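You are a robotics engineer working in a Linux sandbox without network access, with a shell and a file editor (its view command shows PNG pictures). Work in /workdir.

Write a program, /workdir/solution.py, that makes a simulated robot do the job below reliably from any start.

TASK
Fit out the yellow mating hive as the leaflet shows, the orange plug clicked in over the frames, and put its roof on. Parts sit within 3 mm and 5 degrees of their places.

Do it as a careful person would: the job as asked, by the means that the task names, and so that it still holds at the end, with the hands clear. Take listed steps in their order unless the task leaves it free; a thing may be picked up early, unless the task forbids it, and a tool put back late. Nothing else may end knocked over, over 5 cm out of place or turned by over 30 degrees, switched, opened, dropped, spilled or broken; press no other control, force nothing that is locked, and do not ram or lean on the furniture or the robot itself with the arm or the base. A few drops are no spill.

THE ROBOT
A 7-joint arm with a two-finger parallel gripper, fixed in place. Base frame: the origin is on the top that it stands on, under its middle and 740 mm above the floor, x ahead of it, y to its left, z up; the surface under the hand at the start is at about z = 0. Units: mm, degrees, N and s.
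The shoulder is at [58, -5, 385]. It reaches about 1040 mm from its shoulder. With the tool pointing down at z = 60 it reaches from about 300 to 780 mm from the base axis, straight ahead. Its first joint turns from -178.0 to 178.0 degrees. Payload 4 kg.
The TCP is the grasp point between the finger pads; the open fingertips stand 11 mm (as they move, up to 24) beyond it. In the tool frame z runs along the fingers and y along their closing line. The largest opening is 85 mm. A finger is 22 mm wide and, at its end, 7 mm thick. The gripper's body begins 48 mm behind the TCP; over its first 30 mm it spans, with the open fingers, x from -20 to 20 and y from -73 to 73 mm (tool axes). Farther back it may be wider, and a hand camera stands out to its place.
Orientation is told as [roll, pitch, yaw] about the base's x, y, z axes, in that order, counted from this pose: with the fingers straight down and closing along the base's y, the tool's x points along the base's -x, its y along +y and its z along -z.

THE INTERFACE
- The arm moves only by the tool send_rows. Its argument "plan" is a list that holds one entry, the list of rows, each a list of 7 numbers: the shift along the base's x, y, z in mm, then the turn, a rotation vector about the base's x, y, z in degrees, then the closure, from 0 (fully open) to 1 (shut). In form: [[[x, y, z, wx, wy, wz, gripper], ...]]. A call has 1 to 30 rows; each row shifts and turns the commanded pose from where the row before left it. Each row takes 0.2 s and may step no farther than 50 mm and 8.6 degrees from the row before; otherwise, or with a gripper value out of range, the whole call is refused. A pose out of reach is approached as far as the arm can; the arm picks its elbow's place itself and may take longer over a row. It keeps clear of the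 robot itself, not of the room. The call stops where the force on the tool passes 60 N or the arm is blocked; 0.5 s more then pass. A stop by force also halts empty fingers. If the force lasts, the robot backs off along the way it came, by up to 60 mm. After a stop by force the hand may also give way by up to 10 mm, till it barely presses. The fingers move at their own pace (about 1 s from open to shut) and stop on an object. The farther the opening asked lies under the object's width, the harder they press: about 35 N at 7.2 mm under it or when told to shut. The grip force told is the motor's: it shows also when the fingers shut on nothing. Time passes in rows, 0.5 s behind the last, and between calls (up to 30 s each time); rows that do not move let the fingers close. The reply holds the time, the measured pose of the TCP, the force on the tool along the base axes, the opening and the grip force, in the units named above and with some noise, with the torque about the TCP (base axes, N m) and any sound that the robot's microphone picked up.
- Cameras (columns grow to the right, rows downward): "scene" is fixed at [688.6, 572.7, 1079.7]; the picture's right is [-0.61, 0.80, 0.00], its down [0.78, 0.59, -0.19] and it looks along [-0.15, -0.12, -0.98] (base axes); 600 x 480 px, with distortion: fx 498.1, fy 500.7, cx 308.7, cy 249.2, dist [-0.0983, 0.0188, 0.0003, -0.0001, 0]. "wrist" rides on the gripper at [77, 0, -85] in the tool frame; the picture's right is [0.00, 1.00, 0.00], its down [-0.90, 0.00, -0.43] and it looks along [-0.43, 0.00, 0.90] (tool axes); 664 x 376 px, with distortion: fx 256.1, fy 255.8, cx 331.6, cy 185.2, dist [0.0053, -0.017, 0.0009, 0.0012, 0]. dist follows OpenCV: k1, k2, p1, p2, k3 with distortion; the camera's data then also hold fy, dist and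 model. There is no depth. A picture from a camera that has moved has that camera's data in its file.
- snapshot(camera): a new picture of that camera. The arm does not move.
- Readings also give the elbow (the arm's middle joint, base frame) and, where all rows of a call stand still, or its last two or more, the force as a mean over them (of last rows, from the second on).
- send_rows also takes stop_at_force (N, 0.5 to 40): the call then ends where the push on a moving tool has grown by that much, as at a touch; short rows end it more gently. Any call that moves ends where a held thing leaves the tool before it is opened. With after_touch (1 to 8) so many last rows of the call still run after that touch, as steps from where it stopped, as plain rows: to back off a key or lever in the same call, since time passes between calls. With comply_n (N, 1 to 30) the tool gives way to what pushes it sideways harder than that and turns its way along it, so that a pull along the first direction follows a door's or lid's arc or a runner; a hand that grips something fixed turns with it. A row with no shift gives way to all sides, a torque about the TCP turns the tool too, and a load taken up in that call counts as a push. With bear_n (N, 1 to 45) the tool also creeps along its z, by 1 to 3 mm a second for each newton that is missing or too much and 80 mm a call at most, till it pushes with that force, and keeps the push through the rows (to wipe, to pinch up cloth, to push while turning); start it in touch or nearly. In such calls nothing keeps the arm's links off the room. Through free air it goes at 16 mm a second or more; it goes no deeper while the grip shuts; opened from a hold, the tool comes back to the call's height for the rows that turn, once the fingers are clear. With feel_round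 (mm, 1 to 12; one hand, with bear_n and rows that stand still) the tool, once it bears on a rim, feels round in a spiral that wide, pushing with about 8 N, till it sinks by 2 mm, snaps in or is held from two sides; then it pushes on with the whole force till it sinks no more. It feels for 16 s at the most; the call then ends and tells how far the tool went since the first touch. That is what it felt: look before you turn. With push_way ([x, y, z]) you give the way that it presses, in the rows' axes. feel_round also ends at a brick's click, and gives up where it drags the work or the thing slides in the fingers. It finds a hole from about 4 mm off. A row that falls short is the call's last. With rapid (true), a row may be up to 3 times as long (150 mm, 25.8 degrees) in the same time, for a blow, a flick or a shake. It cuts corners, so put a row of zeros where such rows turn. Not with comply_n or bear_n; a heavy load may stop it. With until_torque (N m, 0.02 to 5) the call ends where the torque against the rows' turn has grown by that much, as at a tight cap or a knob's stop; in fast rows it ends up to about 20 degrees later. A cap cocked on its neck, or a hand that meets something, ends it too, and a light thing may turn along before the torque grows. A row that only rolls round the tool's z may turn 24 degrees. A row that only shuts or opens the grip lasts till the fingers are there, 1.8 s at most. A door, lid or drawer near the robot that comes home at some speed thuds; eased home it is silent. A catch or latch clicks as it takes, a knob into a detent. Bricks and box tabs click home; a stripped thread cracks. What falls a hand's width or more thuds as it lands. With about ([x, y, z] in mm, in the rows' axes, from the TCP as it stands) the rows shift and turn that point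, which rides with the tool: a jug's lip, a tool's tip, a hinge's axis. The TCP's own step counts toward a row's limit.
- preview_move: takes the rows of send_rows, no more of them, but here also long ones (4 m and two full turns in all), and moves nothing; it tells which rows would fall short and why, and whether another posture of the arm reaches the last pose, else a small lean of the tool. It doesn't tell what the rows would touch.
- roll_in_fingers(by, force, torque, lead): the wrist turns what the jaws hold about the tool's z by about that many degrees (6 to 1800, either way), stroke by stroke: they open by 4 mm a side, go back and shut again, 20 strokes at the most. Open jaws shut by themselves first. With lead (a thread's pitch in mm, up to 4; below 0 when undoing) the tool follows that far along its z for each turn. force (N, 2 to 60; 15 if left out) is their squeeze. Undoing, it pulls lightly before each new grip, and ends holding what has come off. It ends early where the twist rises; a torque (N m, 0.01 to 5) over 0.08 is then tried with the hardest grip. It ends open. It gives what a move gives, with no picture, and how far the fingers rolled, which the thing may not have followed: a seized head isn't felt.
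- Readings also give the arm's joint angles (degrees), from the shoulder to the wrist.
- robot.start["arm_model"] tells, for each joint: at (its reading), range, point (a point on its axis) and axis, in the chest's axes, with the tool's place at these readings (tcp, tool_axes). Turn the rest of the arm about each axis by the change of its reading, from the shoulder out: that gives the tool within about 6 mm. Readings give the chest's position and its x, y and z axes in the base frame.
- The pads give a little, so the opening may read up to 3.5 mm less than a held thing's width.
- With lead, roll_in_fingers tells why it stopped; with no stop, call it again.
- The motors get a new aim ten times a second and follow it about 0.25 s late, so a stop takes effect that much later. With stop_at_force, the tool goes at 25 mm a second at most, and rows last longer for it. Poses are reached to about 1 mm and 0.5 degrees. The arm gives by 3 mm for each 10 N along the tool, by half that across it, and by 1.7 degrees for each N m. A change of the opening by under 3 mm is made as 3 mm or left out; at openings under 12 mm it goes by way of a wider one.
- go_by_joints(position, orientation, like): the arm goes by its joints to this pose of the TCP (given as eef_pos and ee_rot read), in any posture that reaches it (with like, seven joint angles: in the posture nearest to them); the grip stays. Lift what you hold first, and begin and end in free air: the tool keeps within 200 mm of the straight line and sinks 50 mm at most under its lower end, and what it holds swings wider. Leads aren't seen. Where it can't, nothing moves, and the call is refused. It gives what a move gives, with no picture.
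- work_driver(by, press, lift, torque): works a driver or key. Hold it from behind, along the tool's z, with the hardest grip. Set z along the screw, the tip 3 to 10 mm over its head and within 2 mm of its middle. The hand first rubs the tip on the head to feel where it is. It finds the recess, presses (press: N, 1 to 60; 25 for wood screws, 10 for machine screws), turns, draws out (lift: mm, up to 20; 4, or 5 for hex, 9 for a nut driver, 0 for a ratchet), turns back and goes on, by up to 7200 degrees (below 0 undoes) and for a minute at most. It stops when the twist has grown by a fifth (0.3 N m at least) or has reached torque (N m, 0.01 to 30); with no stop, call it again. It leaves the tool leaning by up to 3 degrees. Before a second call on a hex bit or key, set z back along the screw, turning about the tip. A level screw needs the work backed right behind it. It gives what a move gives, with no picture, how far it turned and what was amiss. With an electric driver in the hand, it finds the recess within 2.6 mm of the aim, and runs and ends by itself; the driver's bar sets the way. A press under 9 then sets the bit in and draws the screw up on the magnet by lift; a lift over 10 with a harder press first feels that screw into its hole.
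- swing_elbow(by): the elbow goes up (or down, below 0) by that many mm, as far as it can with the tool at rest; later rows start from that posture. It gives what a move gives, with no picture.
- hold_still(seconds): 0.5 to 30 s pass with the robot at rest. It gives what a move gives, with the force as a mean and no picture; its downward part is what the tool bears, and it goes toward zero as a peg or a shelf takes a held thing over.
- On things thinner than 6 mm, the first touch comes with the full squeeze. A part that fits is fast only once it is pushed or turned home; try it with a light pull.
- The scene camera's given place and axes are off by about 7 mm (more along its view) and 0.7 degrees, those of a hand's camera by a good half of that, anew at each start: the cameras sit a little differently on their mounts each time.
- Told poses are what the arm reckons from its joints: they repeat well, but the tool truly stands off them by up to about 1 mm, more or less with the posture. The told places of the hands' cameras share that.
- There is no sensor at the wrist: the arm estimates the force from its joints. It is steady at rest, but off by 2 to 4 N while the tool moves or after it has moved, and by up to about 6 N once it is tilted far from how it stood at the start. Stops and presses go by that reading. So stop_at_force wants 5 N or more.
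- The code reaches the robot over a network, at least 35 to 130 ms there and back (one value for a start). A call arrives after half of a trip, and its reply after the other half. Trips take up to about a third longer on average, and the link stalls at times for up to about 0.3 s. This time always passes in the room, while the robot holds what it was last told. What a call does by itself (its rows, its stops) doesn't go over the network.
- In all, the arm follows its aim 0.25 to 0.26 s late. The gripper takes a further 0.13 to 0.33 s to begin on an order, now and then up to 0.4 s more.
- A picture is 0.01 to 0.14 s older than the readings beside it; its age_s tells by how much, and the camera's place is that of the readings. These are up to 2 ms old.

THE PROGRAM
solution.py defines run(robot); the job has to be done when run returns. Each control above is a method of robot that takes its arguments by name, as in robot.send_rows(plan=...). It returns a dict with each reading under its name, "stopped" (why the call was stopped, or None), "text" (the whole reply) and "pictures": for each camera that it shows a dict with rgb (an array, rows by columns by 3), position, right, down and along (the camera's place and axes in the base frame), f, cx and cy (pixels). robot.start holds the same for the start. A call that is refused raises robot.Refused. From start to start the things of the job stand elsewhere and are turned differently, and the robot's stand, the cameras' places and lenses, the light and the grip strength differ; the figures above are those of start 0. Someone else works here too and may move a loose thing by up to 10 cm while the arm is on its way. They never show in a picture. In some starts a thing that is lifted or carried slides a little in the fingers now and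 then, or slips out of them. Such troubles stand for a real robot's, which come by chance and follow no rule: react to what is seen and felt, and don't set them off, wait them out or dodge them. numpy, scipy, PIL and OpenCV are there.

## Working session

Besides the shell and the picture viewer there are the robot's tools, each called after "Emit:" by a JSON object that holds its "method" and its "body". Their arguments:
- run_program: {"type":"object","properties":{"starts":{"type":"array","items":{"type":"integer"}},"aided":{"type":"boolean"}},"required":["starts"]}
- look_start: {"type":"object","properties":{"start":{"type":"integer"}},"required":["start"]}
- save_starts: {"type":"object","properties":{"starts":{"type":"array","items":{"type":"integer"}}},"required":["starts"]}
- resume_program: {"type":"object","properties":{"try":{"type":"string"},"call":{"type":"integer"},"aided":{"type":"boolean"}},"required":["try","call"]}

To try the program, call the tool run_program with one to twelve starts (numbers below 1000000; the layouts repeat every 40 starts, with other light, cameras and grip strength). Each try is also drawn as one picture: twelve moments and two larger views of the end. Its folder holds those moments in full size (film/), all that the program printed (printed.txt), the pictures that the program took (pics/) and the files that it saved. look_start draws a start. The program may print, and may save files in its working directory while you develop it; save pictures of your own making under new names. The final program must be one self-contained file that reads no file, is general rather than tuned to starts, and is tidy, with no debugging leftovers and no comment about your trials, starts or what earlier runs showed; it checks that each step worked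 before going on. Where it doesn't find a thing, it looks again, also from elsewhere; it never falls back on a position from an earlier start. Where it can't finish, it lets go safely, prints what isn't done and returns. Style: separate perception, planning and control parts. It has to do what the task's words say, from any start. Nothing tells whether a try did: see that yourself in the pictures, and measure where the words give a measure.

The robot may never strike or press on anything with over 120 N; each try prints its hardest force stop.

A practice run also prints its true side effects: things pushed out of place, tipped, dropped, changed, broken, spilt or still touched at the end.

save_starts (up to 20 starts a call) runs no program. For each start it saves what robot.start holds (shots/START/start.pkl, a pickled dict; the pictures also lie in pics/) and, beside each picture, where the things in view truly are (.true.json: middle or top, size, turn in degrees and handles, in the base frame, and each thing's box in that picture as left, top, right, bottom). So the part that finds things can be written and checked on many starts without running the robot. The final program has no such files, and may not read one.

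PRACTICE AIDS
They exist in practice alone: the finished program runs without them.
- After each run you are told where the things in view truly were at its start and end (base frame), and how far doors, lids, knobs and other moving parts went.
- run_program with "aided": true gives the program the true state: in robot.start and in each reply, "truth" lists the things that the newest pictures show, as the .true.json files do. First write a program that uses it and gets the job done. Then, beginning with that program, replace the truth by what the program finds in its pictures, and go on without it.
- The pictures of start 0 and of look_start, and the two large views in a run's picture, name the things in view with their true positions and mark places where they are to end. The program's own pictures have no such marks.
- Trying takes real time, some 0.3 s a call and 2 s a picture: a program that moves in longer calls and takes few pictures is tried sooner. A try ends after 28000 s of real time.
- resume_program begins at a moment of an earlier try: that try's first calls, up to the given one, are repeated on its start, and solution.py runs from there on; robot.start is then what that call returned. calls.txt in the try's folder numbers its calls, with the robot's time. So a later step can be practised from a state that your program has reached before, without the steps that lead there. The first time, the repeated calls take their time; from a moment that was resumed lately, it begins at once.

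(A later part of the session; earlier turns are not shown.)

```bash
cd /workdir/dev; cat p6_control.py p7_job.py; cat hook.py mk.py rv.py ed.py build.sh par.sh
```

```text
# =============================================================================
# Control: moving the arm, working the fingers, taking pictures
# =============================================================================

class Trouble(Exception):
    """A step has not gone as planned."""


class Dropped(Trouble):
    """The held thing has left the fingers."""


class Control:
    """The robot, commanded by poses. `aim` is the commanded pose, and `pose` the measured one."""

    def __init__(self, robot, hand):
        self.robot, self.hand = robot, hand
        self.note(robot.start)
        self.aim = self.pose
        self.arm = Kinematics(robot.start["arm_model"], np.array(robot.start["chest position"]))
        self.cameras = {"wrist": Camera([3, 3, 3, 0.4, 0.4, 0.4]), "scene": Camera([8, 8, 12, 0.7, 0.7, 0.7])}
        self.closure = float(np.clip(1 - self.opening / 85, 0, 1))

    def note(self, reading):
        self.reading, self.hand.pose = reading, pose_of_reading(reading)

    @property
    def pose(self):
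        return self.hand.pose

    @property
    def posture(self):
        return np.array(self.reading["joint angles"], float)

    @property
    def opening(self):
        return self.reading["gripper_width"]

    def send(self, steps, **options):
        rows = [[float(value) for value in step] + [self.closure] for step in steps]
        self.note(self.robot.send_rows(plan=[rows], **options))
        self.aim = self.pose if self.reading["stopped"] else functools.reduce(nudged, steps, self.aim)
        if "left the tool" in (self.reading["stopped"] or ""):
            raise Dropped("it slipped out of the fingers")
        return self.reading["stopped"]

    def feel(self, poses, **options):
        """Move through the poses; why the move was stopped, or None."""
        path = through([self.aim] + list(poses), 47.0)
        steps = [difference(b, a) for a, b in zip([self.aim] + path, path)]
        for first in range(0, len(steps), 30):
            stop = self.send(steps[first:first + 30], **options)
            if stop:
                return stop
        return None

    def move(self, poses):
        stop = self.feel(poses)
        if not stop and apart(self.pose, poses[-1])[0] > 2:
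            stop = self.send([np.zeros(6)])
        if stop or apart(self.pose, poses[-1])[0] > 12:
            raise Trouble(f"the arm did not get through ({stop})")

    def settle(self, pose, stride=20.0):
        """Move straight to a pose, and correct what is missing."""
        self.move(line(self.aim, pose, stride))
        for _ in range(2):
            if np.greater(apart(self.pose, pose), (0.3, 0.15)).any():
                self.aim = self.pose
                self.move([pose])

    def press(self, most):
        """Push down ever harder, giving way to the sides, till something clicks; whether it did."""
        idle = np.array(self.reading["force"])
        for _ in range(20):
            force = self.reading["force"] - idle
            if force[2] > most or self.send([np.r_[0.15 * force[:2], -1.5, 0, 0, 0]] * 2):
                break
            if any(sound in self.reading["text"] for sound in ("snap", "click")):
                return True
        return False

    def swing(self, pose, posture):
        """Go by the joints to a pose in free air."""
        try:
            self.note(self.robot.go_by_joints(position=pose[:3, 3].tolist(), like=posture.tolist(),
                                              orientation=angles_of_pose(pose).tolist()))
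        except self.robot.Refused as refusal:
            raise Trouble(f"the arm cannot change its posture ({refusal})")
        self.aim = self.pose

    def set_opening(self, opening):
        self.closure = float(np.clip(1 - opening / 85, 0, 1))
        self.send([np.zeros(6)])

    def look(self, name):
        self.send([np.zeros(6)])
        return self.view(name, self.robot.snapshot(camera=name)["pictures"][name])

    def view(self, name, picture):
        tool, opening = self.pose.copy(), round(min(self.opening, 85))
        if name == "wrist":
            axes = np.c_[picture["right"], picture["down"], picture["along"]]
            tool[:3, :3] = Rotation.from_matrix(axes @ WRIST_MOUNT[:3, :3].T).as_matrix()
            self.hand.pose = tool
            return View(picture, self.cameras[name], [(finger_shape(opening), tool), (knuckle_shape(opening), tool)], tool)
        robot = [(finger_shape(opening), tool), (palm_shape(opening), tool), (STAND, np.eye(4))]
        return View(picture, self.cameras[name], robot + self.arm.bodies(self.posture))


# =============================================================================
# The job: looking, taking, placing, and the steps of the leaflet
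# =============================================================================

HANG, ROOF_SEAT = 107.8, 101.5


class Worker:
    def __init__(self, robot):
        self.kit = Kit()
        self.control = Control(robot, self.kit.hand)
        self.planner = Planner(self.control.arm, self.kit)
        self.held, self.seen = None, {}

    # ---- getting about

    def router(self):
        load = self.held and (self.held.shape, self.held.local)
        return Router(self.control.arm, self.kit.bodies(self.kit.hand), min(self.control.opening, 85), load)

    def follow(self, route):
        for leg in route[1]:
            if apart(self.control.pose, leg[-1])[0] > 1 or len(leg) > 1:
                self.control.move(leg)

    def travel(self, end, onward=()):
        """Go through free air to a pose, in a posture from which the arm can follow the poses onward."""
        control, router = self.control, self.router()
        route = router.route(control.posture[None], control.pose, end, onward)
        if route is None:
            hub = router.hub(end)
            route = router.route(control.arm.postures(hub), hub, end, onward)
            away = router.route(control.posture[None], control.pose, router.hub(control.pose))
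            if route is None or away is None:
                raise Trouble("there is no free way")
            self.follow(away)
            control.swing(hub, route[2])
        self.follow(route)

    def visit(self, target, distance, avoid=()):
        """Take a picture of a point with the wrist camera."""
        poses, router = self.planner.vantages(target, distance, self.control.pose, avoid), self.router()
        if not poses:
            raise Trouble("there is no place to look from")
        routes = (router.route(self.control.posture[None], self.control.pose, pose) for pose in poses[:8])
        route = next((route for route in routes if route), None)
        if route:
            self.follow(route)
        else:
            self.travel(poses[0])
        return self.control.look("wrist")

    # ---- looking

    def survey(self):
        """Find the things, and calibrate both cameras on the hive."""
        kit, control = self.kit, self.control
        views = [control.view("scene", control.robot.start["pictures"]["scene"])]
        kit.update(views[0])
        if not kit.hive.known:
            raise Trouble("the hive is not to be seen")
        told, poses = kit.hive.pose, []
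        for distance in (300, 240, 240):
            views.append(self.visit(kit.hive.centre, distance, poses))
            poses.append(control.pose)
            kit.track(views[-1], kit.hive)
        control.cameras["scene"].error[:3] = views[0].pose[:3, :3].T @ (kit.hive.centre - carry(told, HIVE.centre))
        kit.calibrate(views, [kit.hive])
        for thing in kit.loose()[1:]:
            if thing.known:
                thing.pose = kit.hive.pose @ inverse(told) @ thing.pose
        kit.update(views[0])
        kit.update(control.look("scene"))
        kit.mark_bench()

    def inspect(self, thing):
        """Find a loose thing in a close picture."""
        kit, poses = self.kit, []
        for _ in range(3):
            if thing.known:
                view = self.visit(thing.centre, 170 + thing.shape.radius, poses)
                poses.append(self.control.pose)
                pose = kit.find(view, thing, (thing.centre[:2], 130))
                if pose is not None:
                    thing.pose = self.seen[thing] = pose
                    return
            kit.find_anywhere(self.control.look("scene"), thing)
        raise Trouble(f"the {thing.name} is not to be seen")

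    # ---- taking and placing

    def take(self, thing, places):
        """Pick a thing up so that it can go to one of its places in the hive, or on the way there; the plan."""
        kit, control = self.kit, self.control
        base = thing.carrier or thing
        for _ in range(4):
            kit.update(control.look("scene"))
            if base not in self.seen or apart(self.seen[base], base.pose)[0] > 6:
                self.inspect(base)
            goals = [place._replace(pose=kit.hive.pose @ place.pose) for place in places]
            plan = self.planner.plan(thing, thing.pose, goals)
            final = plan is not None
            plan = plan or self.planner.stage(thing, thing.pose, goals)
            if plan is None:
                raise Trouble(f"the {thing.name} cannot be brought to its place")
            seat = inverse(kit.hive.pose) @ plan.place.pose if final else None
            control.set_opening(plan.opening)
            tool = thing.pose @ plan.grip.tool
            self.travel(raised(tool, HOVER), [tool, raised(tool, HOVER)] + plan.onward)
            view = control.look("wrist")
            if kit.track(view, base) is False:
                continue
            if base is not thing:
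                share, _, pose = kit.refit(view, thing, IN_SLOT)
                thing.pose = pose if share > 0.4 else thing.pose
            self.seen[base] = base.pose
            if np.greater(apart(thing.pose @ plan.grip.tool, tool), (15, 10)).any():
                continue
            tool = thing.pose @ plan.grip.tool
            control.settle(raised(tool, 35))
            if not control.feel(line(control.pose, tool, 5), stop_at_force=8):
                control.settle(tool)
                control.set_opening(0)
                if -4.5 < control.opening - plan.grip.width < 2.5:
                    thing.ride(kit.hand)
                    self.held = thing
                    control.move(line(control.pose, raised(tool, 30), 10) + [raised(tool, HOVER)])
                    return plan, seat
                control.set_opening(plan.opening)
            control.move([raised(control.pose, HOVER)])
            self.seen.pop(base)
        raise Trouble(f"the {thing.name} could not be gripped")

    def gauge(self):
        if not self.kit.gauge(self.control.look("wrist"), self.held):
            raise Trouble(f"the {self.held.name} is not in the fingers")

    def let_go(self, opening, carrier):
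        self.control.set_opening(opening)
        self.held.ride(carrier)
        self.held = None
        self.control.move(line(self.control.pose, raised(self.control.pose, 20), 7) + [raised(self.control.pose, HOVER)])

    def lay_down(self, plan):
        """Set the held thing on the table."""
        control, thing = self.control, self.held
        self.travel(raised(plan.place.pose, plan.place.entry) @ inverse(thing.local), [plan.place.pose @ inverse(thing.local)])
        self.gauge()
        tool = plan.place.pose @ inverse(thing.local)
        control.settle(raised(tool, 8))
        control.feel(line(control.pose, raised(tool, -1.5), 1.5), stop_at_force=6)
        self.let_go(plan.release, None)

    def insert(self, plan, seat, low, peek):
        """Lower the held part onto its seat in the hive, measuring both on the way."""
        kit, control, thing = self.kit, self.control, self.held

        def tool(height):
            return raised(kit.hive.pose @ seat, height) @ inverse(thing.local)

        entry = plan.place.entry
        aside = tool(0)[:3, 1] * (1, 1, 0) * peek
        first = max((shift(*side * aside) @ tool(entry) for side in (-1, 1)), key=control.arm.slack)
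        self.travel(first, [tool(entry), tool(0)])
        for _ in range(3):
            self.gauge()
            if peek or np.less(apart(control.pose, tool(entry)), (1.5, 1.0)).all():
                break
            control.settle(tool(entry))
        control.settle(tool(entry))
        for attempt in range(4):
            if not control.feel(line(control.pose, tool(low), 4), stop_at_force=8):
                self.gauge()
                control.settle(tool(low))
                control.feel(line(control.pose, tool(-1.5), 1.5), stop_at_force=7)
                self.gauge()
                if np.less(apart(control.pose, tool(0)), (2.5, 3)).all():
                    return self.let_go(plan.release, kit.hive)
            control.move([raised(control.pose, 12)])
            self.gauge()
            control.settle(tool((control.pose - tool(0))[2, 3]))
        raise Trouble(f"the {thing.name} does not go in")

    def fit_part(self, thing, places, low, peek=0):
        for _ in range(4):
            try:
                plan, seat = self.take(thing, places)
                if seat is not None:
                    return self.insert(plan, seat, low, peek)
                self.lay_down(plan)
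            except Dropped:
                thing.ride(None)
                self.held = None
                self.seen.pop(thing, None)
                self.control.set_opening(60)
                thing.pose = shift(*(thing.centre * (0, 0, -1) + (0, 0, thing.shape.half.min()))) @ thing.pose
        raise Trouble(f"the {thing.name} could not be turned the right way")

    def check(self, thing, seat):
        view = self.visit(carry(self.kit.hive.pose @ seat, thing.shape.centre), 220)
        self.kit.track(view, self.kit.hive)
        share, count, pose = self.kit.refit(view, thing, IN_SLOT, self.kit.hive.pose @ seat)
        thing.pose = pose
        return share

    # ---- the steps

    def fit_gate(self):
        places = [Place(shift(GATE_X, -74.35, GUIDE_TOP - depth) @ turn(x=np.degrees(0.8 / depth)), depth + 12, 12 / depth)
                  for depth in (22, 17, 13, 10, 7)]
        self.fit_part(self.kit.gate, places, 14)
        self.check(self.kit.gate, shift(GATE_X, -74.7, FLOOR))

    def fit_feeder(self):
        self.fit_part(self.kit.feeder, [Place(shift(FEEDER_X, 0, FLOOR) @ turn(z=yaw), 116) for yaw in (0, 180)], 85)

    def fit_excluder(self):
        self.fit_part(self.kit.excluder, [Place(shift(EXCLUDER_X, 0, HANG) @ turn(z=yaw), 114) for yaw in (0, 180)], 21)

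    def fit_frame(self, number):
        self.fit_part(self.kit.frames[number], [Place(shift(FRAME_X[number], 0, HANG) @ turn(z=yaw), 105) for yaw in (0, 180)], 21)

    def fit_board(self):
        self.fit_part(self.kit.board, [Place(shift(z=HANG), 25)], 11, 50)

    def fit_plug(self):
        kit, control = self.kit, self.control
        self.fit_part(kit.plug, [Place(shift(HOLE_X, 0, HANG + 5) @ turn(z=yaw), 30) for yaw in range(0, 360, 30)], 22)

    def press_plug(self):
        kit, control = self.kit, self.control
        control.set_opening(0)
        head = kit.hive.pose @ shift(HOLE_X, 0, HANG + 5 + 16)
        tools = [head @ turn(z=yaw) @ TOOL_DOWN @ shift(z=-fingertip(0)) for yaw in range(0, 360, 30)]
        tool = min(tools, key=lambda pose: apart(pose, control.pose)[1])
        self.travel(raised(tool, 40), [tool])
        control.settle(raised(tool, 10))
        control.feel(line(control.pose, raised(tool, -3), 1.5), stop_at_force=6)
        clicked = control.press(52)
        print("clicked", clicked, (control.pose - tool)[2, 3], control.reading["force"])
        control.move([raised(tool, 60)])
        control.set_opening(60)

    def fit_roof(self):
        self.fit_part(self.kit.roof, [Place(shift(z=ROOF_SEAT) @ turn(z=yaw), 45) for yaw in (0, 180)], 20, 130)

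    def steps(self):
        frames = [(f"frame {4 - number}", functools.partial(self.fit_frame, number)) for number in (3, 2, 1, 0)]
        return [("survey", self.survey), ("gate", self.fit_gate), ("feeder", self.fit_feeder), ("excluder", self.fit_excluder),
                *frames, ("crown board", self.fit_board), ("plug", self.fit_plug), ("click", self.press_plug), ("roof", self.fit_roof)]


def run(robot):
    worker = Worker(robot)
    for name, step in worker.steps():
        step()


# ---- development hook ----
import time as _time, pickle as _pickle, base64 as _b64, traceback as _tb
np.set_printoptions(precision=1, suppress=True, linewidth=170)
_S = dict(calls=0, w=None, truth={}, shots=0)
def _log(*a):
    w = _S['w']; print(f"[{_S['calls']:3d} {w.control.reading['time'] if w else 0:5.0f}s]", *a, flush=True)
class _Robot:
    def __init__(s, r): s.r, s.start, s.Refused = r, r.start, r.Refused
    def __getattr__(s, n):
        f = getattr(s.r, n)
        def g(**k):
            _S['calls'] += 1; out = f(**k)
            for t in out.get('truth') or []: _S['truth'][t['name']] = t
            if n == 'snapshot':
                w = _S['w']; _S['shots'] += 1
                _S['last'] = (k['camera'], out['pictures'][k['camera']], dict(w.control.reading))
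                if SAVE: _pickle.dump(dict(cam=k['camera'], pic=out['pictures'][k['camera']], reading={a: b for a, b in w.control.reading.items() if a not in ('pictures',)}, state=_state(w), truth=out.get('truth')), open(f"v{_S['calls']:03d}.pkl", 'wb'))
            else:
                extra = [l for l in out['text'].splitlines() if not l.startswith('stopped') and any(x in l.lower() for x in ('sound', 'heard', 'short', 'reach', 'click', 'thud', 'slid', 'left the'))]
                if out.get('stopped') or extra: _log('   !', n, {a: b for a, b in k.items() if a != 'plan'}, (out.get('stopped') or '').split(';')[0].replace('the force on the tool changed by as much as was asked','touch'), extra, 'F', out['force'], 'z', out['eef_pos'][2])
                elif n == 'go_by_joints': _log('   swing', np.array(out['joint angles']) - k['like'])
            return out
        return g
def _state(w):
    k = w.kit; allt = k.things + [k.hand]
    return dict(things=[(t.local, None if t.carrier is None else allt.index(t.carrier)) for t in allt], bench=k.bench,
                cams={n: (c.error.copy(), list(c.greys)) for n, c in w.control.cameras.items()}, closure=w.control.closure,
                seen={allt.index(t): p for t, p in w.seen.items()}, held=w.held and allt.index(w.held), model=_S['model'], calls=_S['calls'])
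def _restore(w, s):
    k = w.kit; allt = k.things + [k.hand]
    for t, (l, c) in zip(k.things, s['things']): t.local, t.carrier = l, None if c is None else allt[c]
    k.bench = s['bench']; w.control.closure = s['closure']; _S['calls'] = s['calls']
    for n, (e, g) in s['cams'].items(): w.control.cameras[n].error[:] = e; w.control.cameras[n].greys = g
    w.seen = {allt[i]: p for i, p in s['seen'].items()}; w.held = None if s['held'] is None else allt[s['held']]
def _wrap(cls, name, show):
    f = getattr(cls, name)
    def g(self, *a, **k):
        t = _time.process_time(); pre = show(self, a, None, None); r = f(self, *a, **k); m = show(self, a, r, pre or 0)
        if m: _log(f'  {name}', m, f'({_time.process_time() - t:.1f}s)' if _time.process_time() - t > 1.5 else '')
        return r
    setattr(cls, name, g)
def _rel(P, Q): return np.r_[(inverse(Q) @ P)[:3, 3], rotvec(inverse(Q) @ P)]
def _plan(s, a, r, pre):
    if pre is None: return
    if r is None: return a[0].name + ' None'
    T = r.start @ r.grip.tool; U = r.place.pose @ r.grip.tool
    return f"{a[0].name} cost {r.cost:.1f} w{r.grip.width} n{len(r.grip.contact)} open {r.opening}/{r.release} tilt {np.degrees(np.arccos(-T[2,2])):.0f}->{np.degrees(np.arccos(-U[2,2])):.0f} entry {r.place.entry} {'' if r.onward else 'SWING'}"
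def _gauge(s, a, r, pre):
    if pre is None: return [a[1].pose, s.hive.pose]
    return f"{a[1].name} {r} sh {s.share:.2f} dpart {_rel(a[1].pose, pre[0])} dhive {_rel(s.hive.pose, pre[1])[[0,1,5]]} in hive {_rel(a[1].pose, s.hive.pose)}"
def _track(s, a, r, pre):
    if pre is None: return [a[1].pose]
    d = apart(a[1].pose, pre[0])
    if (a[0].tool is not None and _S.get('depth', 0) == 0) or r is False or d[0] > 3: return f"{a[1].name} {'W' if a[0].tool is not None else 'S'} {r} moved {d[0]:.1f} {d[1]:.1f}"
def _refit(s, a, r, pre):
    if pre is None: return
    if a[2] is IN_SLOT: return f"{a[1].name} sh {r[0]:.2f} n {r[1]} local {_rel(r[2], a[1].carrier.pose)}"
def _find(s, a, r, pre):
    if pre is None: return
    if a[0].tool is not None or r is None: return f"{a[1].name} {'W' if a[0].tool is not None else 'S'} sh {s.share:.2f} " + ('NONE' if r is None else str(carry(r, a[1].shape.centre)))
def _hooks():
    _wrap(Planner, 'stage', _plan); _wrap(Kit, 'gauge', _gauge); _wrap(Kit, 'track', _track); _wrap(Kit, 'refit', _refit); _wrap(Kit, 'find', _find)
    p, st, ga = Planner.plan, Planner.stage, Kit.gauge
    def plan(s, *a):
        t = _time.process_time(); r = p(s, *a)
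        if len(a) < 4: _log('  plan', _plan(s, a, r, 0), f'({_time.process_time() - t:.1f}s)')
        return r
    def gauge(s, *a):
        _S['depth'] = 1
        try: return ga(s, *a)
        finally: _S['depth'] = 0
    Planner.plan, Kit.gauge = plan, gauge
    _wrap(Control, 'feel', lambda s, a, r, pre: pre is not None and not r and apart(s.pose, a[0][-1])[0] > 2.5 and f'off {difference(s.pose, a[0][-1])} slack {s.arm.slack(a[0][-1]):.0f}')
    _wrap(Control, 'set_opening', lambda s, a, r, pre: pre is not None and a[0] == 0 and f"width {s.opening} F {s.reading['force']}")
    _wrap(Kit, 'calibrate', lambda s, a, r, pre: pre is not None and ' '.join(str(c.error.round(2).tolist()) for c in {v.camera: 0 for v in a[0]}))
_hooks()
_real_run = run
def run(robot):
    st = _pickle.loads(_b64.b64decode(STATE)) if STATE else None
    r = _Robot(robot); r.start = dict(robot.start)
    if st: r.start['arm_model'] = st['model']
    if 'eef_pos' not in r.start: r.start.update(robot.send_rows(plan=[[[0]*6+[st['closure']]]]))
    _S['model'] = r.start['arm_model']; _S['calls'] = 0; _S['w'] = None
    init, steps = Worker.__init__, Worker.steps
    def __init__(self, rb):
        init(self, rb); _S['w'] = self
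        if st: _restore(self, st)
    def wrapped(self):
        def step(name, f):
            def g():
                _pickle.dump(_state(self), open(f"s_{name.replace(' ', '')}.pkl", 'wb')); _log('==', name, f'cpu {_time.process_time():.0f}')
                return f()
            return name, g
        return [step(n, f) for n, f in steps(self) if not ONLY or n.replace(' ', '') in ONLY]
    Worker.__init__, Worker.steps = __init__, wrapped
    try:
        if 'experiment' in globals(): experiment(Worker(r))
        else: _real_run(r)
    except Exception: print(_tb.format_exc()[-1500:])
    finally: Worker.__init__, Worker.steps = init, steps
    _pickle.dump(_state(_S['w']), open('s_end.pkl', 'wb')); _log('END', f"cpu {_time.process_time():.0f} shots {_S['shots']}")
# usage: mk.py [state=path] [only=a,b] [exp=file] [save=0]  -> development build of solution.py
import sys,base64,glob,pickle
a=dict(x.split('=') for x in sys.argv[1:])
core=''.join(open(f).read() for f in sorted(glob.glob('/workdir/dev/p[0-9]_*.py')))
open('/workdir/dev/core.py','w').write(core)
st=base64.b64encode(open(a['state'],'rb').read()).decode() if 'state' in a else ''
if st: print('resume at call',pickle.load(open(a['state'],'rb'))['calls'])
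s=core+f"\nSTATE={st!r}\nONLY={a['only'].split(',') if 'only' in a else None}\nSAVE={a.get('save','1')}\n"+open('/workdir/dev/hook.py').read()
if 'exp' in a: s+='\n'+open(a['exp']).read()
compile(s,'s','exec'); open('/workdir/solution.py','w').write(s)
# replay helpers: saved snapshots of a try
from tv import *
import os
def rundir(n):
    a=str(n).split('.'); return glob.glob(f'/workdir/runs/{int(a[0]):03d}_start'+(a[1] if len(a)>1 else '*'))[0]
class FakeRobot:
    def __init__(s,r): s.start=r
def load(n,call,after=False):
    d=rundir(n); r=pickle.load(open(f'{d}/v{int(call):03d}.pkl','rb')); s=r['state']
    if after:
        later=sorted(f for f in glob.glob(d+'/v*.pkl') if int(f[-7:-4])>int(call))
        s2=pickle.load(open(later[0],'rb'))['state'] if later else pickle.load(open(d+'/s_end.pkl','rb'))
        s=s2
    w=Worker(FakeRobot(dict(r['reading'],arm_model=s['model']))); restore(w,s)
    v=w.control.view(r['cam'],r['pic']); v.rgb=r['pic']['rgb']; v.truth=r.get('truth'); return w,v
def restore(w,s):
    k=w.kit; allt=k.things+[k.hand]
    if len(s['things'])<len(k.things): allt=k.things[:len(s['things'])]+[k.hand]
    for t,(l,c) in zip(k.things,s['things']): t.local,t.carrier=l,None if c is None else allt[c]
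    k.bench=s['bench']
    for n,(e,g) in s['cams'].items(): w.control.cameras[n].error[:]=e; w.control.cameras[n].greys=g
    w.seen={allt[i]:p for i,p in s['seen'].items()}; w.held=None if s['held'] is None else allt[s['held']]
def crop(v,im,point,half,s):
    u=(v.project(np.array(point,float))+.5)*s; h=int(half*s); im=np.pad(im,((h,h),(h,h),(0,0)))
    a,b=np.clip(u.astype(int),0,np.array(im.shape[1::-1])-2*h); return im[b:b+2*h,a:a+2*h]
def save(ims,cols,name='a.png'):
    h=max(i.shape[0] for i in ims); w=max(i.shape[1] for i in ims)
    ims=[np.pad(i,((0,h-i.shape[0]),(0,w-i.shape[1]),(0,0))) for i in ims]
    while len(ims)%cols: ims.append(np.zeros_like(ims[0]))
    cv2.imwrite('/workdir/view/'+name,np.vstack([np.hstack(ims[i:i+cols]) for i in range(0,len(ims),cols)]))
if __name__=='__main__':
    # rv.py run scale cols thing|- half calls...   (suffix a: state after, r: raw)
    n,s,cols,name,half=sys.argv[1],float(sys.argv[2]),int(sys.argv[3]),sys.argv[4],int(sys.argv[5]); ims=[]
    for c in sys.argv[6:]:
        if ':' in c: n,c=c.split(':')
        w,v=load(n,c.rstrip('argt'),'a' in c)
        if 'g' in c: print(c,w.kit.gauge(v,w.held),w.kit.share,w.held.local[:3,3])
        if 't' in c: print(c,w.kit.track(v,getattr(w.kit,name)))
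        im=draw(v,[] if 'r' in c else w.kit.bodies(),s=s)
        if name!='-': im=crop(v,im,getattr(w.kit,name).centre if not name[-1].isdigit() else w.kit.frames[int(name[-1])].centre,half,s).copy()
        cv2.putText(im,c,(4,14),0,.5,(0,255,255),1); ims.append(im)
    save(ims,cols)
def sub(f,a,b):
    f='/workdir/dev/'+f; s=open(f).read(); assert s.count(a)>=1,(f,a); open(f,'w').write(s.replace(a,b))
#!/bin/bash
cd /workdir/dev; cat p[0-9]_*.py > core.py; cp core.py ../solution.py
#!/bin/bash
export OMP_NUM_THREADS=1 OPENBLAS_NUM_THREADS=1; (python $1 $(seq 0 2 39) > /tmp/a.txt 2>&1 & python $1 $(seq 1 2 39) > /tmp/b.txt 2>&1; wait); sort -s -n -k1,1 /tmp/a.txt /tmp/b.txt
```

```bash
cd /workdir; ls runs shots | head -80; cat dev/tv.py; cat dev/t10.py; cat dev/t6.py; nproc; free -g
```

```text
runs:
002_start1
004_start1
005_start1
006_start1
007_start1
008_start1
009_start1
010_start1
011_start1
012_start1
013_start0
013_start2
013_start3
013_start4
013_start5
013_start6

shots:
0
1
10
11
12
13
14
15
16
17
18
19
2
20
21
22
23
24
25
26
27
28
29
3
30
31
32
33
34
35
36
37
38
39
4
5
6
7
8
9
import pickle,json,time,sys,glob
from core import *
import meas
np.set_printoptions(precision=2,suppress=True,linewidth=170)
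def hand(tool,w): return [(finger_shape(round(w)),tool),(palm_shape(round(w)),tool)]
def xview(run,name,cam,camname='wrist'):
    p=meas.load(run,name,camname); r=pickle.load(open(f'/workdir/runs/{run}/x_{name}.pkl','rb')); w=r.get('gripper_width',85)
    v=View(p,cam,hand(p['tool'],w)[:1],p['tool'] if camname=='wrist' else None); v.rgb=p['rgb']; v.name=p['name']; v.p=p; v.w=w
    return v
GATE_LYING=shift(z=2.9)@turn(x=75.56)
def true_things(th):
    out=[]
    for t in th:
        n=t['name'].split()[-1]; c=t['centre']; Z=turn(z=t['yaw']); P=shift(*c)@Z
        if n=='hive': out.append((n,HIVE,P@shift(0,15,-57)))
        if n=='frame': out.append((n,FRAME,P@shift(z=43)))
        if n=='excluder': out+= [(n,EXCLUDER,P@shift(z=47.3)),('rack',RACK,P@shift(-98,0,-c[2]))]
        if n=='gate': out.append((n,GATE,shift(c[0],c[1],3.5)@Z@turn(x=75.56)@shift(0,9.5,-40)))
        if n=='feeder': out.append((n,FEEDER,P@shift(z=-45)))
        if n=='board': out.append((n,BOARD,P@shift(z=-c[2])))
        if n=='roof': out.append((n,ROOF,P@shift(z=-31)))
        if n=='plug': out.append((n,PLUG,P@turn(y=90)@shift(z=1.5)))
        if n=='rest': out.append((n,REST,P@shift(z=-12)))
        if n=='leaflet': out.append((n,LEAFLET,P@shift(0,-103,-133)@LEAFLET_LEAN))
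    return out
def draw(v,bodies,others=(),s=2,rgb=None):
    im=cv2.resize((v.rgb if rgb is None else rgb)[:,:,::-1],None,fx=s,fy=s,interpolation=cv2.INTER_CUBIC)
    for i,(sh,P) in enumerate(bodies):
        o=Outline(v,sh,P,[b for j,b in enumerate(bodies) if j!=i]+list(others)+v.robot,spacing=8/s)
        if not len(o.uv): continue
        d,m=o.match(v,2.)
        for uv,dd,mm in zip(o.uv,d,m):
            cv2.circle(im,tuple(int(a) for a in np.round((uv+.5)*s-.5)),1,(255,0,255) if mm<.1 else (0,255,0) if abs(dd)<.6 else (0,0,255),-1)
    return im
def wire(v,bodies,im,s,col=(0,255,255)):
    for sh,P in bodies:
        pts,_=Outline.edge_points(sh,carry(inverse(P),v.pose[:3,3]),1.0)
        for uv in v.project(carry(P,pts)):
            a,b=np.round((uv+.5)*s-.5).astype(int)
            if 0<=a<im.shape[1] and 0<=b<im.shape[0]: im[b,a]=col
    return im
A,B=meas.A,meas.B
def shot(i,camname='scene'):
    r=pickle.load(open(f'/workdir/shots/{i}/start.pkl','rb')); p=r['pictures'][camname]; tool=pose_of_reading(r)
    cam=Camera([7,7,10,.7,.7,.7] if camname=='scene' else [3,3,3,.4,.4,.4])
    v=View(p,cam,hand(tool,85) if camname=='scene' else hand(tool,85)[:1],tool if camname=='wrist' else None); v.rgb=p['rgb']; v.r=r
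    return v,true_things(json.load(open(f'/workdir/shots/{i}/pics/000_{camname}.true.json'))['things'])
def true_kit(i):
    r=pickle.load(open(f'/workdir/shots/{i}/start.pkl','rb')); K=Kinematics(r['arm_model'],np.array(r['chest position']))
    th={}
    for c in ('wrist','scene'):
        for n,s,P in true_things(json.load(open(f'/workdir/shots/{i}/pics/000_{c}.true.json'))['things']): th[n]=P
    k=Kit()
    if 'leaflet' not in th:
        v,_=shot(i); k.hive.pose=th['hive']; th['leaflet']=k.find(v,k.leaflet,(k.hive.centre[:2],520))
    for t in k.things[:9]:
        n=t.name.split()[-1]
        if n in th: t.pose=th[n]
    if k.plug.known:
        P=k.plug.pose; k.plug.pose=P
    return k,K,r
def places(k,t,j=0):
    H=k.hive.pose
    if t is k.gate: return [Place(H@shift(GATE_X,-74.35,GUIDE_TOP-d)@turn(x=np.degrees(.8/d)),d+12,12/d) for d in (22,17,13,10,7)]
    if t is k.plug: return [Place(H@shift(HOLE_X,0,LEDGE+5)@turn(z=a),30) for a in range(0,360,30)]
    loc,e={k.feeder:(shift(FEEDER_X,0,FLOOR),116),k.excluder:(shift(EXCLUDER_X,0,LEDGE),114),k.board:(shift(z=LEDGE),25),k.roof:(shift(z=98),45)}.get(t,(shift(FRAME_X[j],0,LEDGE),105))
    return [Place(H@loc@turn(z=a),e) for a in range(0,360,t.period)]
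from tv import *
for i in map(int,sys.argv[1:]):
    k,K,r=true_kit(i); k.mark_bench(); pl=Planner(K,k); out=f'{i:2d}'; t0=time.time()
    for t in [k.gate,k.feeder,k.excluder]+k.frames[::-1]+[k.board,k.plug,k.roof]:
        j=k.frames.index(t) if t in k.frames else 0
        P=places(k,t,j)
        if t.known and t in (k.gate,k.board,k.plug,k.roof):
            t1=time.time(); p=pl.plan(t,t.pose,P)
            if p is None:
                p=pl.stage(t,t.pose,P)
                out+=f' |{t.name[:2]} '+('NONE   ' if p is None else f'staged {p.cost:3.1f} {apart(p.start,p.place.pose)[0]:.0f}mm {apart(p.start,p.place.pose)[1]:.0f}deg {"" if p.onward else "SWING"} {time.time()-t1:.0f}s')
        t.carrier=None; t.pose=P[0].pose if t is not k.gate else k.hive.pose@shift(GATE_X,-74.7,FLOOR)
    print(out,f'{time.time()-t0:.0f}s',flush=True)
from tv import *
errs=pickle.load(open('sceneerr.pkl','rb'))
for i in map(int,sys.argv[1:]):
    v,th=shot(i); k=Kit(); t=time.time(); out=f'{i:2d}'
    T={n:(s,P) for n,s,P in th}
    for thing in k.things[:9]:
        P=k.find(v,thing); sh=k.share; n=thing.name.split()[-1]
        if P is not None: thing.pose=P
        if P is None or n not in T: out+=f' |{n[:2]} {sh:.2f}'+(' NONE' if P is None else '?'); continue
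        d=np.linalg.norm(carry(P,thing.shape.centre)-carry(T[n][1],thing.shape.centre)); a=apart(P,T[n][1])[1]
        if thing.period==180: a=min(a,180-a)
        if thing.period==0: a=np.degrees(np.arccos(np.clip(P[:3,2]@T[n][1][:3,2],-1,1)))
        out+=f' |{n[:2]} {sh:.2f}'+(f' D{d:.0f}' if d>42 else '')+(f' A{a:.0f}' if a>12 and d<=42 else '')
    print(out,f'{time.time()-t:.0f}s',flush=True)
2
               total        used        free      shared  buff/cache   available
Mem:               3           0           3           0           0           3
Swap:              0           0           0
```

View /workdir/start0/pics/000_scene.png

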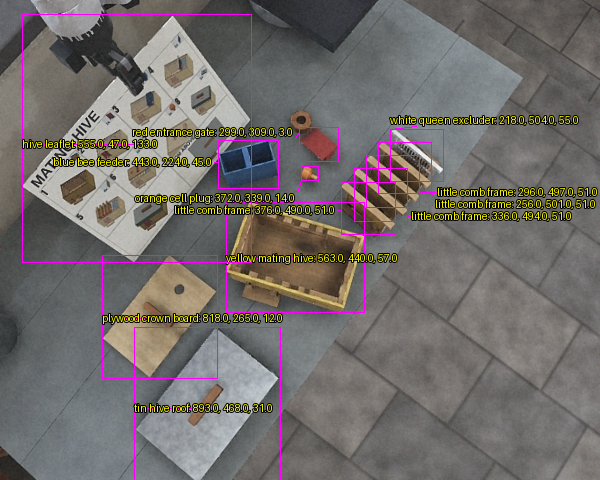

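```bash
cd /workdir/runs; cut -c1-200 013_start0/printed.txt | head -120; ls 013_start0
```

```text
[  0     0s] == survey cpu 0
[  3    14s]   find hive W sh 0.70 [560.4 441.9  57. ] (2.6s)
[  3    14s]   track hive W True moved 14.2 0.6 (2.7s)
[  6    21s]   track hive W True moved 4.1 0.2 
[  9    24s]   track hive W True moved 2.0 0.0 
[  9    24s]   calibrate [2.68, -4.47, 4.07, 0.4, -0.02, 0.13] [-3.31, 0.11, 2.48, -0.3, 0.52, -0.12] 
[ 11    26s] == gate cpu 14
[ 16    31s]   find gate W sh 0.92 [298.9 308.6   3.7] 
[ 16    31s]   plan gate None (1.7s)
[ 16    31s]   stage gate cost 10.5 w50 n18 open 68/62 tilt 6->6 entry 30  (11.1s)
[ 20    51s]   track gate W True moved 0.1 0.2 
[ 28    60s]   set_opening width 50.0 F [0.1, 1.0, 0.1] 
[ 32    64s]   gauge gate True sh 0.96 dpart [-0.3 -0.3 -0.2 -0.2  0.2  0.1] dhive [0. 0. 0.] in hive [-27.8 356.2  32.9  75.3   7.1   8.8] 
[ 36    67s]    ! send_rows {'stop_at_force': 6} stopped in row 7: touch [] F [1.1, 1.8, 1.3] z 28.4
[ 43    76s]   find gate W sh 0.93 [258.4 308.6   3.7] 
[ 43    76s]   plan gate cost 6.7 w50 n13 open 68/62 tilt 26->43 entry 19  (4.2s)
[ 49    90s]   track gate W True moved 0.4 0.0 
[ 57    99s]   set_opening width 50.0 F [1.2, -0.6, 1.0] 
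[ 63   107s]   gauge gate True sh 0.70 dpart [-0.  -0.1 -0.8  0.2 -0.   0. ] dhive [-0.7  0.4 -0. ] in hive [-50.7 -74.4  62.9   6.7  -0.3  -0.2] 
[ 69   111s]   gauge gate True sh 0.73 dpart [-0.3 -0.  -0.8  0.1  0.2 -0. ] dhive [-0.  0. -0.] in hive [-51.6 -73.6  58.1   6.8  -0.1   0.3] 
[ 75   118s]   gauge gate True sh 0.68 dpart [ 0.4  0.2  0.3  0.1 -0.3  0. ] dhive [-0.3 -0.3  0. ] in hive [-50.4 -74.   43.4   6.9  -0.4  -0.1] 
[ 81   123s]   track hive W True moved 0.9 0.0 
[ 81   123s]   refit gate sh 0.77 n 27 local [-51.4 -75.5  12.3   0.3   0.2  -0.4] 
[ 81   123s] == feeder cpu 35
[ 86   128s]   find feeder W sh 0.96 [442.5 223.6  45. ] 
[ 86   128s]   plan feeder cost 2.0 w12 n78 open 30/24 tilt 10->10 entry 116  (1.7s)
[ 90   136s]   track feeder W True moved 0.1 0.0 
[ 98   144s]   set_opening width 11.9 F [-0.4, 2.0, -1.2] 
[104   153s]   gauge feeder True sh 0.74 dpart [ 0.8  0.5 -2.8 -0.1 -0.5  0.3] dhive [ 0.1 -0.1  0. ] in hive [ 78.4   0.7 125.2  -0.1  -0.2   0.4] 
[109   157s]   gauge feeder True sh 0.57 dpart [-1.3  0.  -2.7 -0.   1.8  0. ] dhive [ 0.2 -0.  -0. ] in hive [ 76.7   0.3 124.1  -0.1   1.6  -0. ] 
[114   160s]   gauge feeder True sh 0.70 dpart [ 2.8 -0.1  0.1 -0.  -4.3  0. ] dhive [-0.1 -0.1  0.1] in hive [ 81.9   0.3 127.8   0.   -4.7  -0.1] 
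[123   169s]   gauge feeder True sh 0.96 dpart [-1.1  0.1  0.1  0.2  1.9  0. ] dhive [0.2 0.  0. ] in hive [76.   0.6 97.6 -0.   2.1 -0.1] 
[130   185s]   gauge feeder True sh 0.91 dpart [-0.6 -0.1 -0.9 -0.1  0.5 -0.1] dhive [-0.   0.1 -0. ] in hive [77.8 -0.7 11.1 -0.1  0.2 -0.1] 
[132   188s] == excluder cpu 39
[137   193s]   find rack W sh 0.74 [279.8 499.   15. ] (3.4s)
[137   193s]   plan excluder cost 3.2 w8 n22 open 26/20 tilt 0->0 entry 114  (2.6s)
[142   207s]   track rack W True moved 0.3 0.3 
[142   207s]   refit excluder sh 0.96 n 132 local [ 98.   -0.3 102.4   0.6  -0.   -0.3] 
[150   215s]   set_opening width 8.2 F [-0.3, 1.0, 0.2] 
[156   224s]   gauge excluder True sh 0.91 dpart [ 0.1  0.   0.1 -0.1 -0.   0.4] dhive [0.  0.3 0.1] in hive [ 41.7  -0.4 221.9  -0.2  -0.3   0.4] 
[162   233s]   gauge excluder True sh 0.93 dpart [-0.   0.1  0.1 -0.1  0.   0. ] dhive [-0.4 -0.3 -0. ] in hive [ 43.9  -0.3 129.9   0.2  -0.1  -0. ] 
[168   240s]   gauge excluder True sh 0.92 dpart [-0.  -0.   0.  -0.2  0.   0. ] dhive [-0.2 -0.2  0. ] in hive [ 41.6  -0.2 108.2  -0.4   0.2  -0. ] 
[170   243s] == frame 1 cpu 47
[172   244s]   plan frame 4 cost 2.8 w14 n55 open 32/19.0 tilt 5->5 entry 105  (2.0s)
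[176   251s]   track rack W True moved 0.6 0.3 
[176   251s]   refit frame 4 sh 0.96 n 134 local [60.1 -0.3 94.1 -0.1  0.   0.1] 
[184   259s]   set_opening width 13.9 F [1.1, 2.1, 0.1] 
[190   266s]   gauge frame 4 True sh 0.85 dpart [-0.1 -0.5 -1.4  1.7 -0.   0.1] dhive [ 0.8  0.6 -0. ] in hive [ 15.2  -0.5 211.    1.7   0.    0.5] 
[195   270s]   gauge frame 4 True sh 0.91 dpart [-0.1  0.2 -0.7  0.5 -0.   0.1] dhive [-0.4 -0.1 -0. ] in hive [ 16.   -0.1 212.    0.6   0.    0.2] 
[201   278s]   gauge frame 4 True sh 0.91 dpart [-0.  -0.6 -0.6 -0.7 -0.   0. ] dhive [-0.2 -0.   0. ] in hive [ 15.7  -0.5 128.2  -0.7  -0.2  -0.3] 
[205   280s]    ! send_rows {'stop_at_force': 7} stopped in row 16: touch [] F [-0.5, 1.7, 0.8] z 128.9
[207   285s]   gauge frame 4 True sh 0.92 dpart [-0.1  0.  -0.7  0.4 -0.   0.1] dhive [-0.  -0.2  0. ] in hive [ 16.1  -0.8 111.3   0.6  -0.1   0.2] 
[210   287s]   gauge frame 4 True sh 0.92 dpart [-0.   0.5 -0.4  0.5 -0.  -0. ] dhive [-0.1  0.  -0. ] in hive [ 15.2  -0.5 122.3   1.   -0.1   0.2] 
[216   292s]   gauge frame 4 True sh 0.93 dpart [ 0.   0.1 -0.4 -0.9 -0.   0. ] dhive [-0.1  0.   0. ] in hive [ 15.9  -0.5 128.1  -0.8  -0.4  -0.2] 
[220   298s]   feel off [ 0.5  0.7  3.9  0.1  0.2 -0.2] slack 101 
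[222   299s]   gauge frame 4 True sh 0.92 dpart [-0.  -0.  -0.5 -0.2 -0.   0.1] dhive [-0.   0.3 -0. ] in hive [ 16.4  -1.  109.8  -0.   -0.1  -0.1] 
[224   302s] == frame 2 cpu 50
[226   303s]   plan frame 3 cost 2.3 w14 n56 open 32/26 tilt 5->5 entry 105  (1.9s)
[228   309s]   feel off [ 0.4 -0.   2.5  0.   0.1 -0.1] slack 195 
[232   311s]   track rack W True moved 0.6 0.1 
[232   311s]   refit frame 3 sh 0.96 n 134 local [20.5 -0.4 93.7  0.   0.2  0.1] 
[241   320s]   set_opening width 13.9 F [-0.2, 0.9, -0.6] 
[247   329s]   gauge frame 3 True sh 0.94 dpart [ 0.1 -0.2 -0.  -0.1  0.  -0.1] dhive [ 0.4 -0.2 -0. ] in hive [-17.9   0.2 213.5   0.2  -0.   -0.1] 
[253   337s]   gauge frame 3 True sh 0.94 dpart [ 0.   0.1  0.1 -0.   0.  -0. ] dhive [0.1 0.  0. ] in hive [-17.3  -0.6 130.    0.2  -0.    0.4] 
[259   344s]   gauge frame 3 True sh 0.93 dpart [-0.   0.  -0.  -0.  -0.   0.1] dhive [ 0.3 -0.2 -0. ] in hive [-18.   -0.6 107.6  -0.4  -0.1  -0.1] 
[261   348s] == frame 3 cpu 53
[263   349s]   plan frame 2 cost 2.3 w14 n56 open 32/22 tilt 5->5 entry 105  (1.7s)
[267   356s]   track rack W True moved 0.7 0.1 
[267   356s]   refit frame 2 sh 0.96 n 138 local [-19.1   0.   93.8   0.1   0.4  -0.1] 
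[275   364s]   set_opening width 13.9 F [0.0, 2.0, -1.0] 
[281   372s]   gauge frame 2 True sh 0.93 dpart [-0.2 -0.9 -0.  -0.2 -0.  -0. ] dhive [-0.3  0.3 -0. ] in hive [-51.8  -0.8 213.2  -0.1  -0.3   0.3] 
[287   380s]   gauge frame 2 True sh 0.93 dpart [ 0.   0.5  0.1 -0.4  0.   0. ] dhive [0.2 0.1 0. ] in hive [-52.4   0.9 129.6  -0.7   0.2  -0.2] 
[293   388s]   gauge frame 2 True sh 0.93 dpart [-0.  -0.  -0.1  0.2 -0.   0. ] dhive [-0.4  0.   0. ] in hive [-51.2  -0.2 107.8  -0.1   0.4  -0.1] 
[295   391s] == frame 4 cpu 56
[297   392s]   plan frame 1 cost 3.3 w14 n39 open 32/19.0 tilt 5->5 entry 105  (2.4s)
[301   399s]   track rack W True moved 0.3 0.1 
[301   399s]   refit frame 1 sh 0.96 n 138 local [-59.2  -0.4  93.7  -0.1   0.4   0.1] 
[309   407s]   set_opening width 13.9 F [1.2, 1.4, -0.9] 
[313   414s]   feel off [ 0.2  1.8  2.7  0.4 -0.1 -0.1] slack 109 
[316   416s]   gauge frame 1 True sh 0.94 dpart [ 0.2  0.1  0.2 -0.3 -0.  -0.1] dhive [ 0.2  0.1 -0. ] in hive [-85.    0.3 213.7  -0.3  -0.3  -0.2] 
[322   424s]   gauge frame 1 True sh 0.94 dpart [ 0.  -0.1 -0.1  0.   0.  -0.1] dhive [-0.1  0.2  0. ] in hive [-85.7  -0.2 128.1   0.3  -0.1   0.2] 
[328   431s]   gauge frame 1 True sh 0.92 dpart [ 0.  -0.  -0.1  0.2 -0.  -0. ] dhive [ 0.2 -0.3  0. ] in hive [-85.3   0.2 107.5  -0.    0.   -0.1] 
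[330   434s] == crown board cpu 59
[336   439s]   find crown board W sh 0.95 [817.4 265.7  11.5] 
[336   439s]   plan crown board cost 2.6 w76 n36 open 85/85 tilt 20->20 entry 25  (1.6s)
[341   447s]   track crown board W True moved 0.5 0.0 
[349   456s]   set_opening width 76.2 F [-1.3, -0.3, 3.0] 
[355   464s]   gauge crown board True sh 0.90 dpart [ 0.4 -0.9  1.6  0.2  0.   0. ] dhive [ 0.5 -1.   0.1] in hive [ -1.1  50.1 134.9   0.5   0.2  -0.2] 
[361   469s]   gauge crown board True sh 0.82 dpart [ 0.5 -0.3  0.7 -0.1  0.4  0.1] dhive [ 0.   0.6 -0.2] in hive [  0.9  -1.1 119.1  -0.1   0.4   0.1] 
[365   472s]    ! send_rows {'stop_at_force': 7} stopped in row 9: touch [] F [1.1, 0.4, 0.1] z 133.0
[367   475s]   gauge crown board True sh 0.90 dpart [ 0.  -0.1 -0.   0.1  0.  -0.1] dhive [ 0.  -0.2  0. ] in hive [ -0.2   0.1 110.1  -0.    0.1   0. ] 
[369   478s] == plug cpu 63
[375   483s]   find plug W sh 0.88 [371.5 338.9  13.8] 
[375   483s]   plan plug cost 6.3 w27.5 n4 open 45.5/39.5 tilt 45->45 entry 30  (4.1s)
[381   499s]   track plug W True moved 0.3 1.0 
[389   508s]   set_opening width 26.9 F [2.0, 0.7, -2.8] 
[395   516s]   gauge plug True sh 0.88 dpart [ 0.9 -0.2 -1.6 -0.2 -0.5 -0. ] dhive [-1.1  0.7  0.1] in hive [-66.5  -1.5 140.9  -0.3  -0.4 -89.9] 
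[400   520s]   gauge plug True sh 0.90 dpart [ 0.5 -0.1 -1.  -0.1 -1.  -0. ] dhive [-0.  -0.1 -0. ] in hive [-68.5  -0.4 141.6  -1.   -0.6 -90. ] 
[404   522s]   gauge plug True sh 0.79 dpart [-0.7 -0.9 -0.4 -0.3  0.7 -0. ] dhive [ 0.3 -0.2 -0. ] in hive [-69.7   1.1 142.2   0.3   0.8 -90. ] 
[410   527s]   gauge plug True sh 0.79 dpart [ 0.8  0.2 -0.   0.1 -3.5 -0. ] dhive [-0.2  0.1  0. ] in hive [-67.6  -0.8 134.7  -2.1  -2.7 -90.1] 
[414   530s]    ! send_rows {'stop_at_force': 7} stopped in row 17: touch [] F [-1.5, 2.0, -1.6] z 146.9
[416   535s]   gauge plug True sh 0.77 dpart [-0.1  1.2  0.1  0.  -0.2  0.1] dhive [ 0.2  0.1 -0. ] in hive [-66.7  -0.7 114.1   0.3  -0.3 -89.6] 
[418   538s] == click cpu 69
[419   539s]   set_opening width 0.0 F [0.2, 2.0, -2.2] 
[425   545s]    ! send_rows {'stop_at_force': 6} stopped in row 9: touch [] F [0.5, 0.1, 0.7] z 155.3
[429   551s]    ! send_rows {}  ['heard: snap'] F [-3.4, -2.6, 15.9] z 154.1
clicked True 0.878790659599133 [-3.4, -2.6, 15.9]
[431   555s] == roof cpu 69
[437   560s]   find roof W sh 0.85 [893.2 468.2  31. ] 
[437   560s]   plan roof cost 5.7 w18 n102 open 36/30 tilt 60->60 entry 45  (2.8s)
[441   567s]   track roof W True moved 0.7 0.2 
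[449   576s]   set_opening width 18.0 F [-0.6, 1.9, -1.6] 
[450   577s]   feel off [-0.3  2.7  6.4  0.2 -0.2  0.2] slack 15 
[456   587s]   gauge roof True sh 0.81 dpart [ 4.8 -0.1 -5.9  0.2 -3.9  0.1] dhive [ 0.6 -1.3  0.1] in hive [  -4.9  131.7  140.9   -5.9   -0.3 -179.6] 
[462   594s]   gauge roof True sh 0.82 dpart [-0.2 -0.1 -0.1 -0.1 -0.1  0. ] dhive [0. 0. 0.] in hive [  -0.1   -0.4  121.7   -0.4    0.3 -179.9] 
[468   601s]   gauge roof True sh 0.87 dpart [-0.8  0.1  0.3 -0.   0.   0.2] dhive [0. 0. 0.] in hive [   0.6    0.6  101.7    0.4   -0.  -179.7] 
[470   604s] END cpu 74 shots 73
calls.txt
film
film.png
pics
printed.txt
s_click.pkl
s_crownboard.pkl
s_end.pkl
s_excluder.pkl
s_feeder.pkl
s_frame1.pkl
s_frame2.pkl
s_frame3.pkl
s_frame4.pkl
s_gate.pkl
s_plug.pkl
s_roof.pkl
s_survey.pkl
solution.py
v003.pkl
v006.pkl
v009.pkl
v011.pkl
v013.pkl
v016.pkl
v020.pkl
v032.pkl
v040.pkl
v043.pkl
v049.pkl
v063.pkl
v069.pkl
v075.pkl
v081.pkl
v083.pkl
v086.pkl
v090.pkl
v104.pkl
v109.pkl
v114.pkl
v123.pkl
v130.pkl
v134.pkl
v137.pkl
v142.pkl
v156.pkl
v162.pkl
v168.pkl
v172.pkl
v176.pkl
v190.pkl
v195.pkl
v201.pkl
v207.pkl
v210.pkl
v216.pkl
v222.pkl
v226.pkl
v232.pkl
v247.pkl
v253.pkl
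v259.pkl
v263.pkl
v267.pkl
v281.pkl
v287.pkl
v293.pkl
v297.pkl
v301.pkl
v316.pkl
v322.pkl
v328.pkl
v332.pkl
v336.pkl
v341.pkl
v355.pkl
v361.pkl
v367.pkl
v371.pkl
v375.pkl
v381.pkl
v395.pkl
v400.pkl
v404.pkl
v410.pkl
v416.pkl
v433.pkl
v437.pkl
v441.pkl
v456.pkl
v462.pkl
v468.pkl
```

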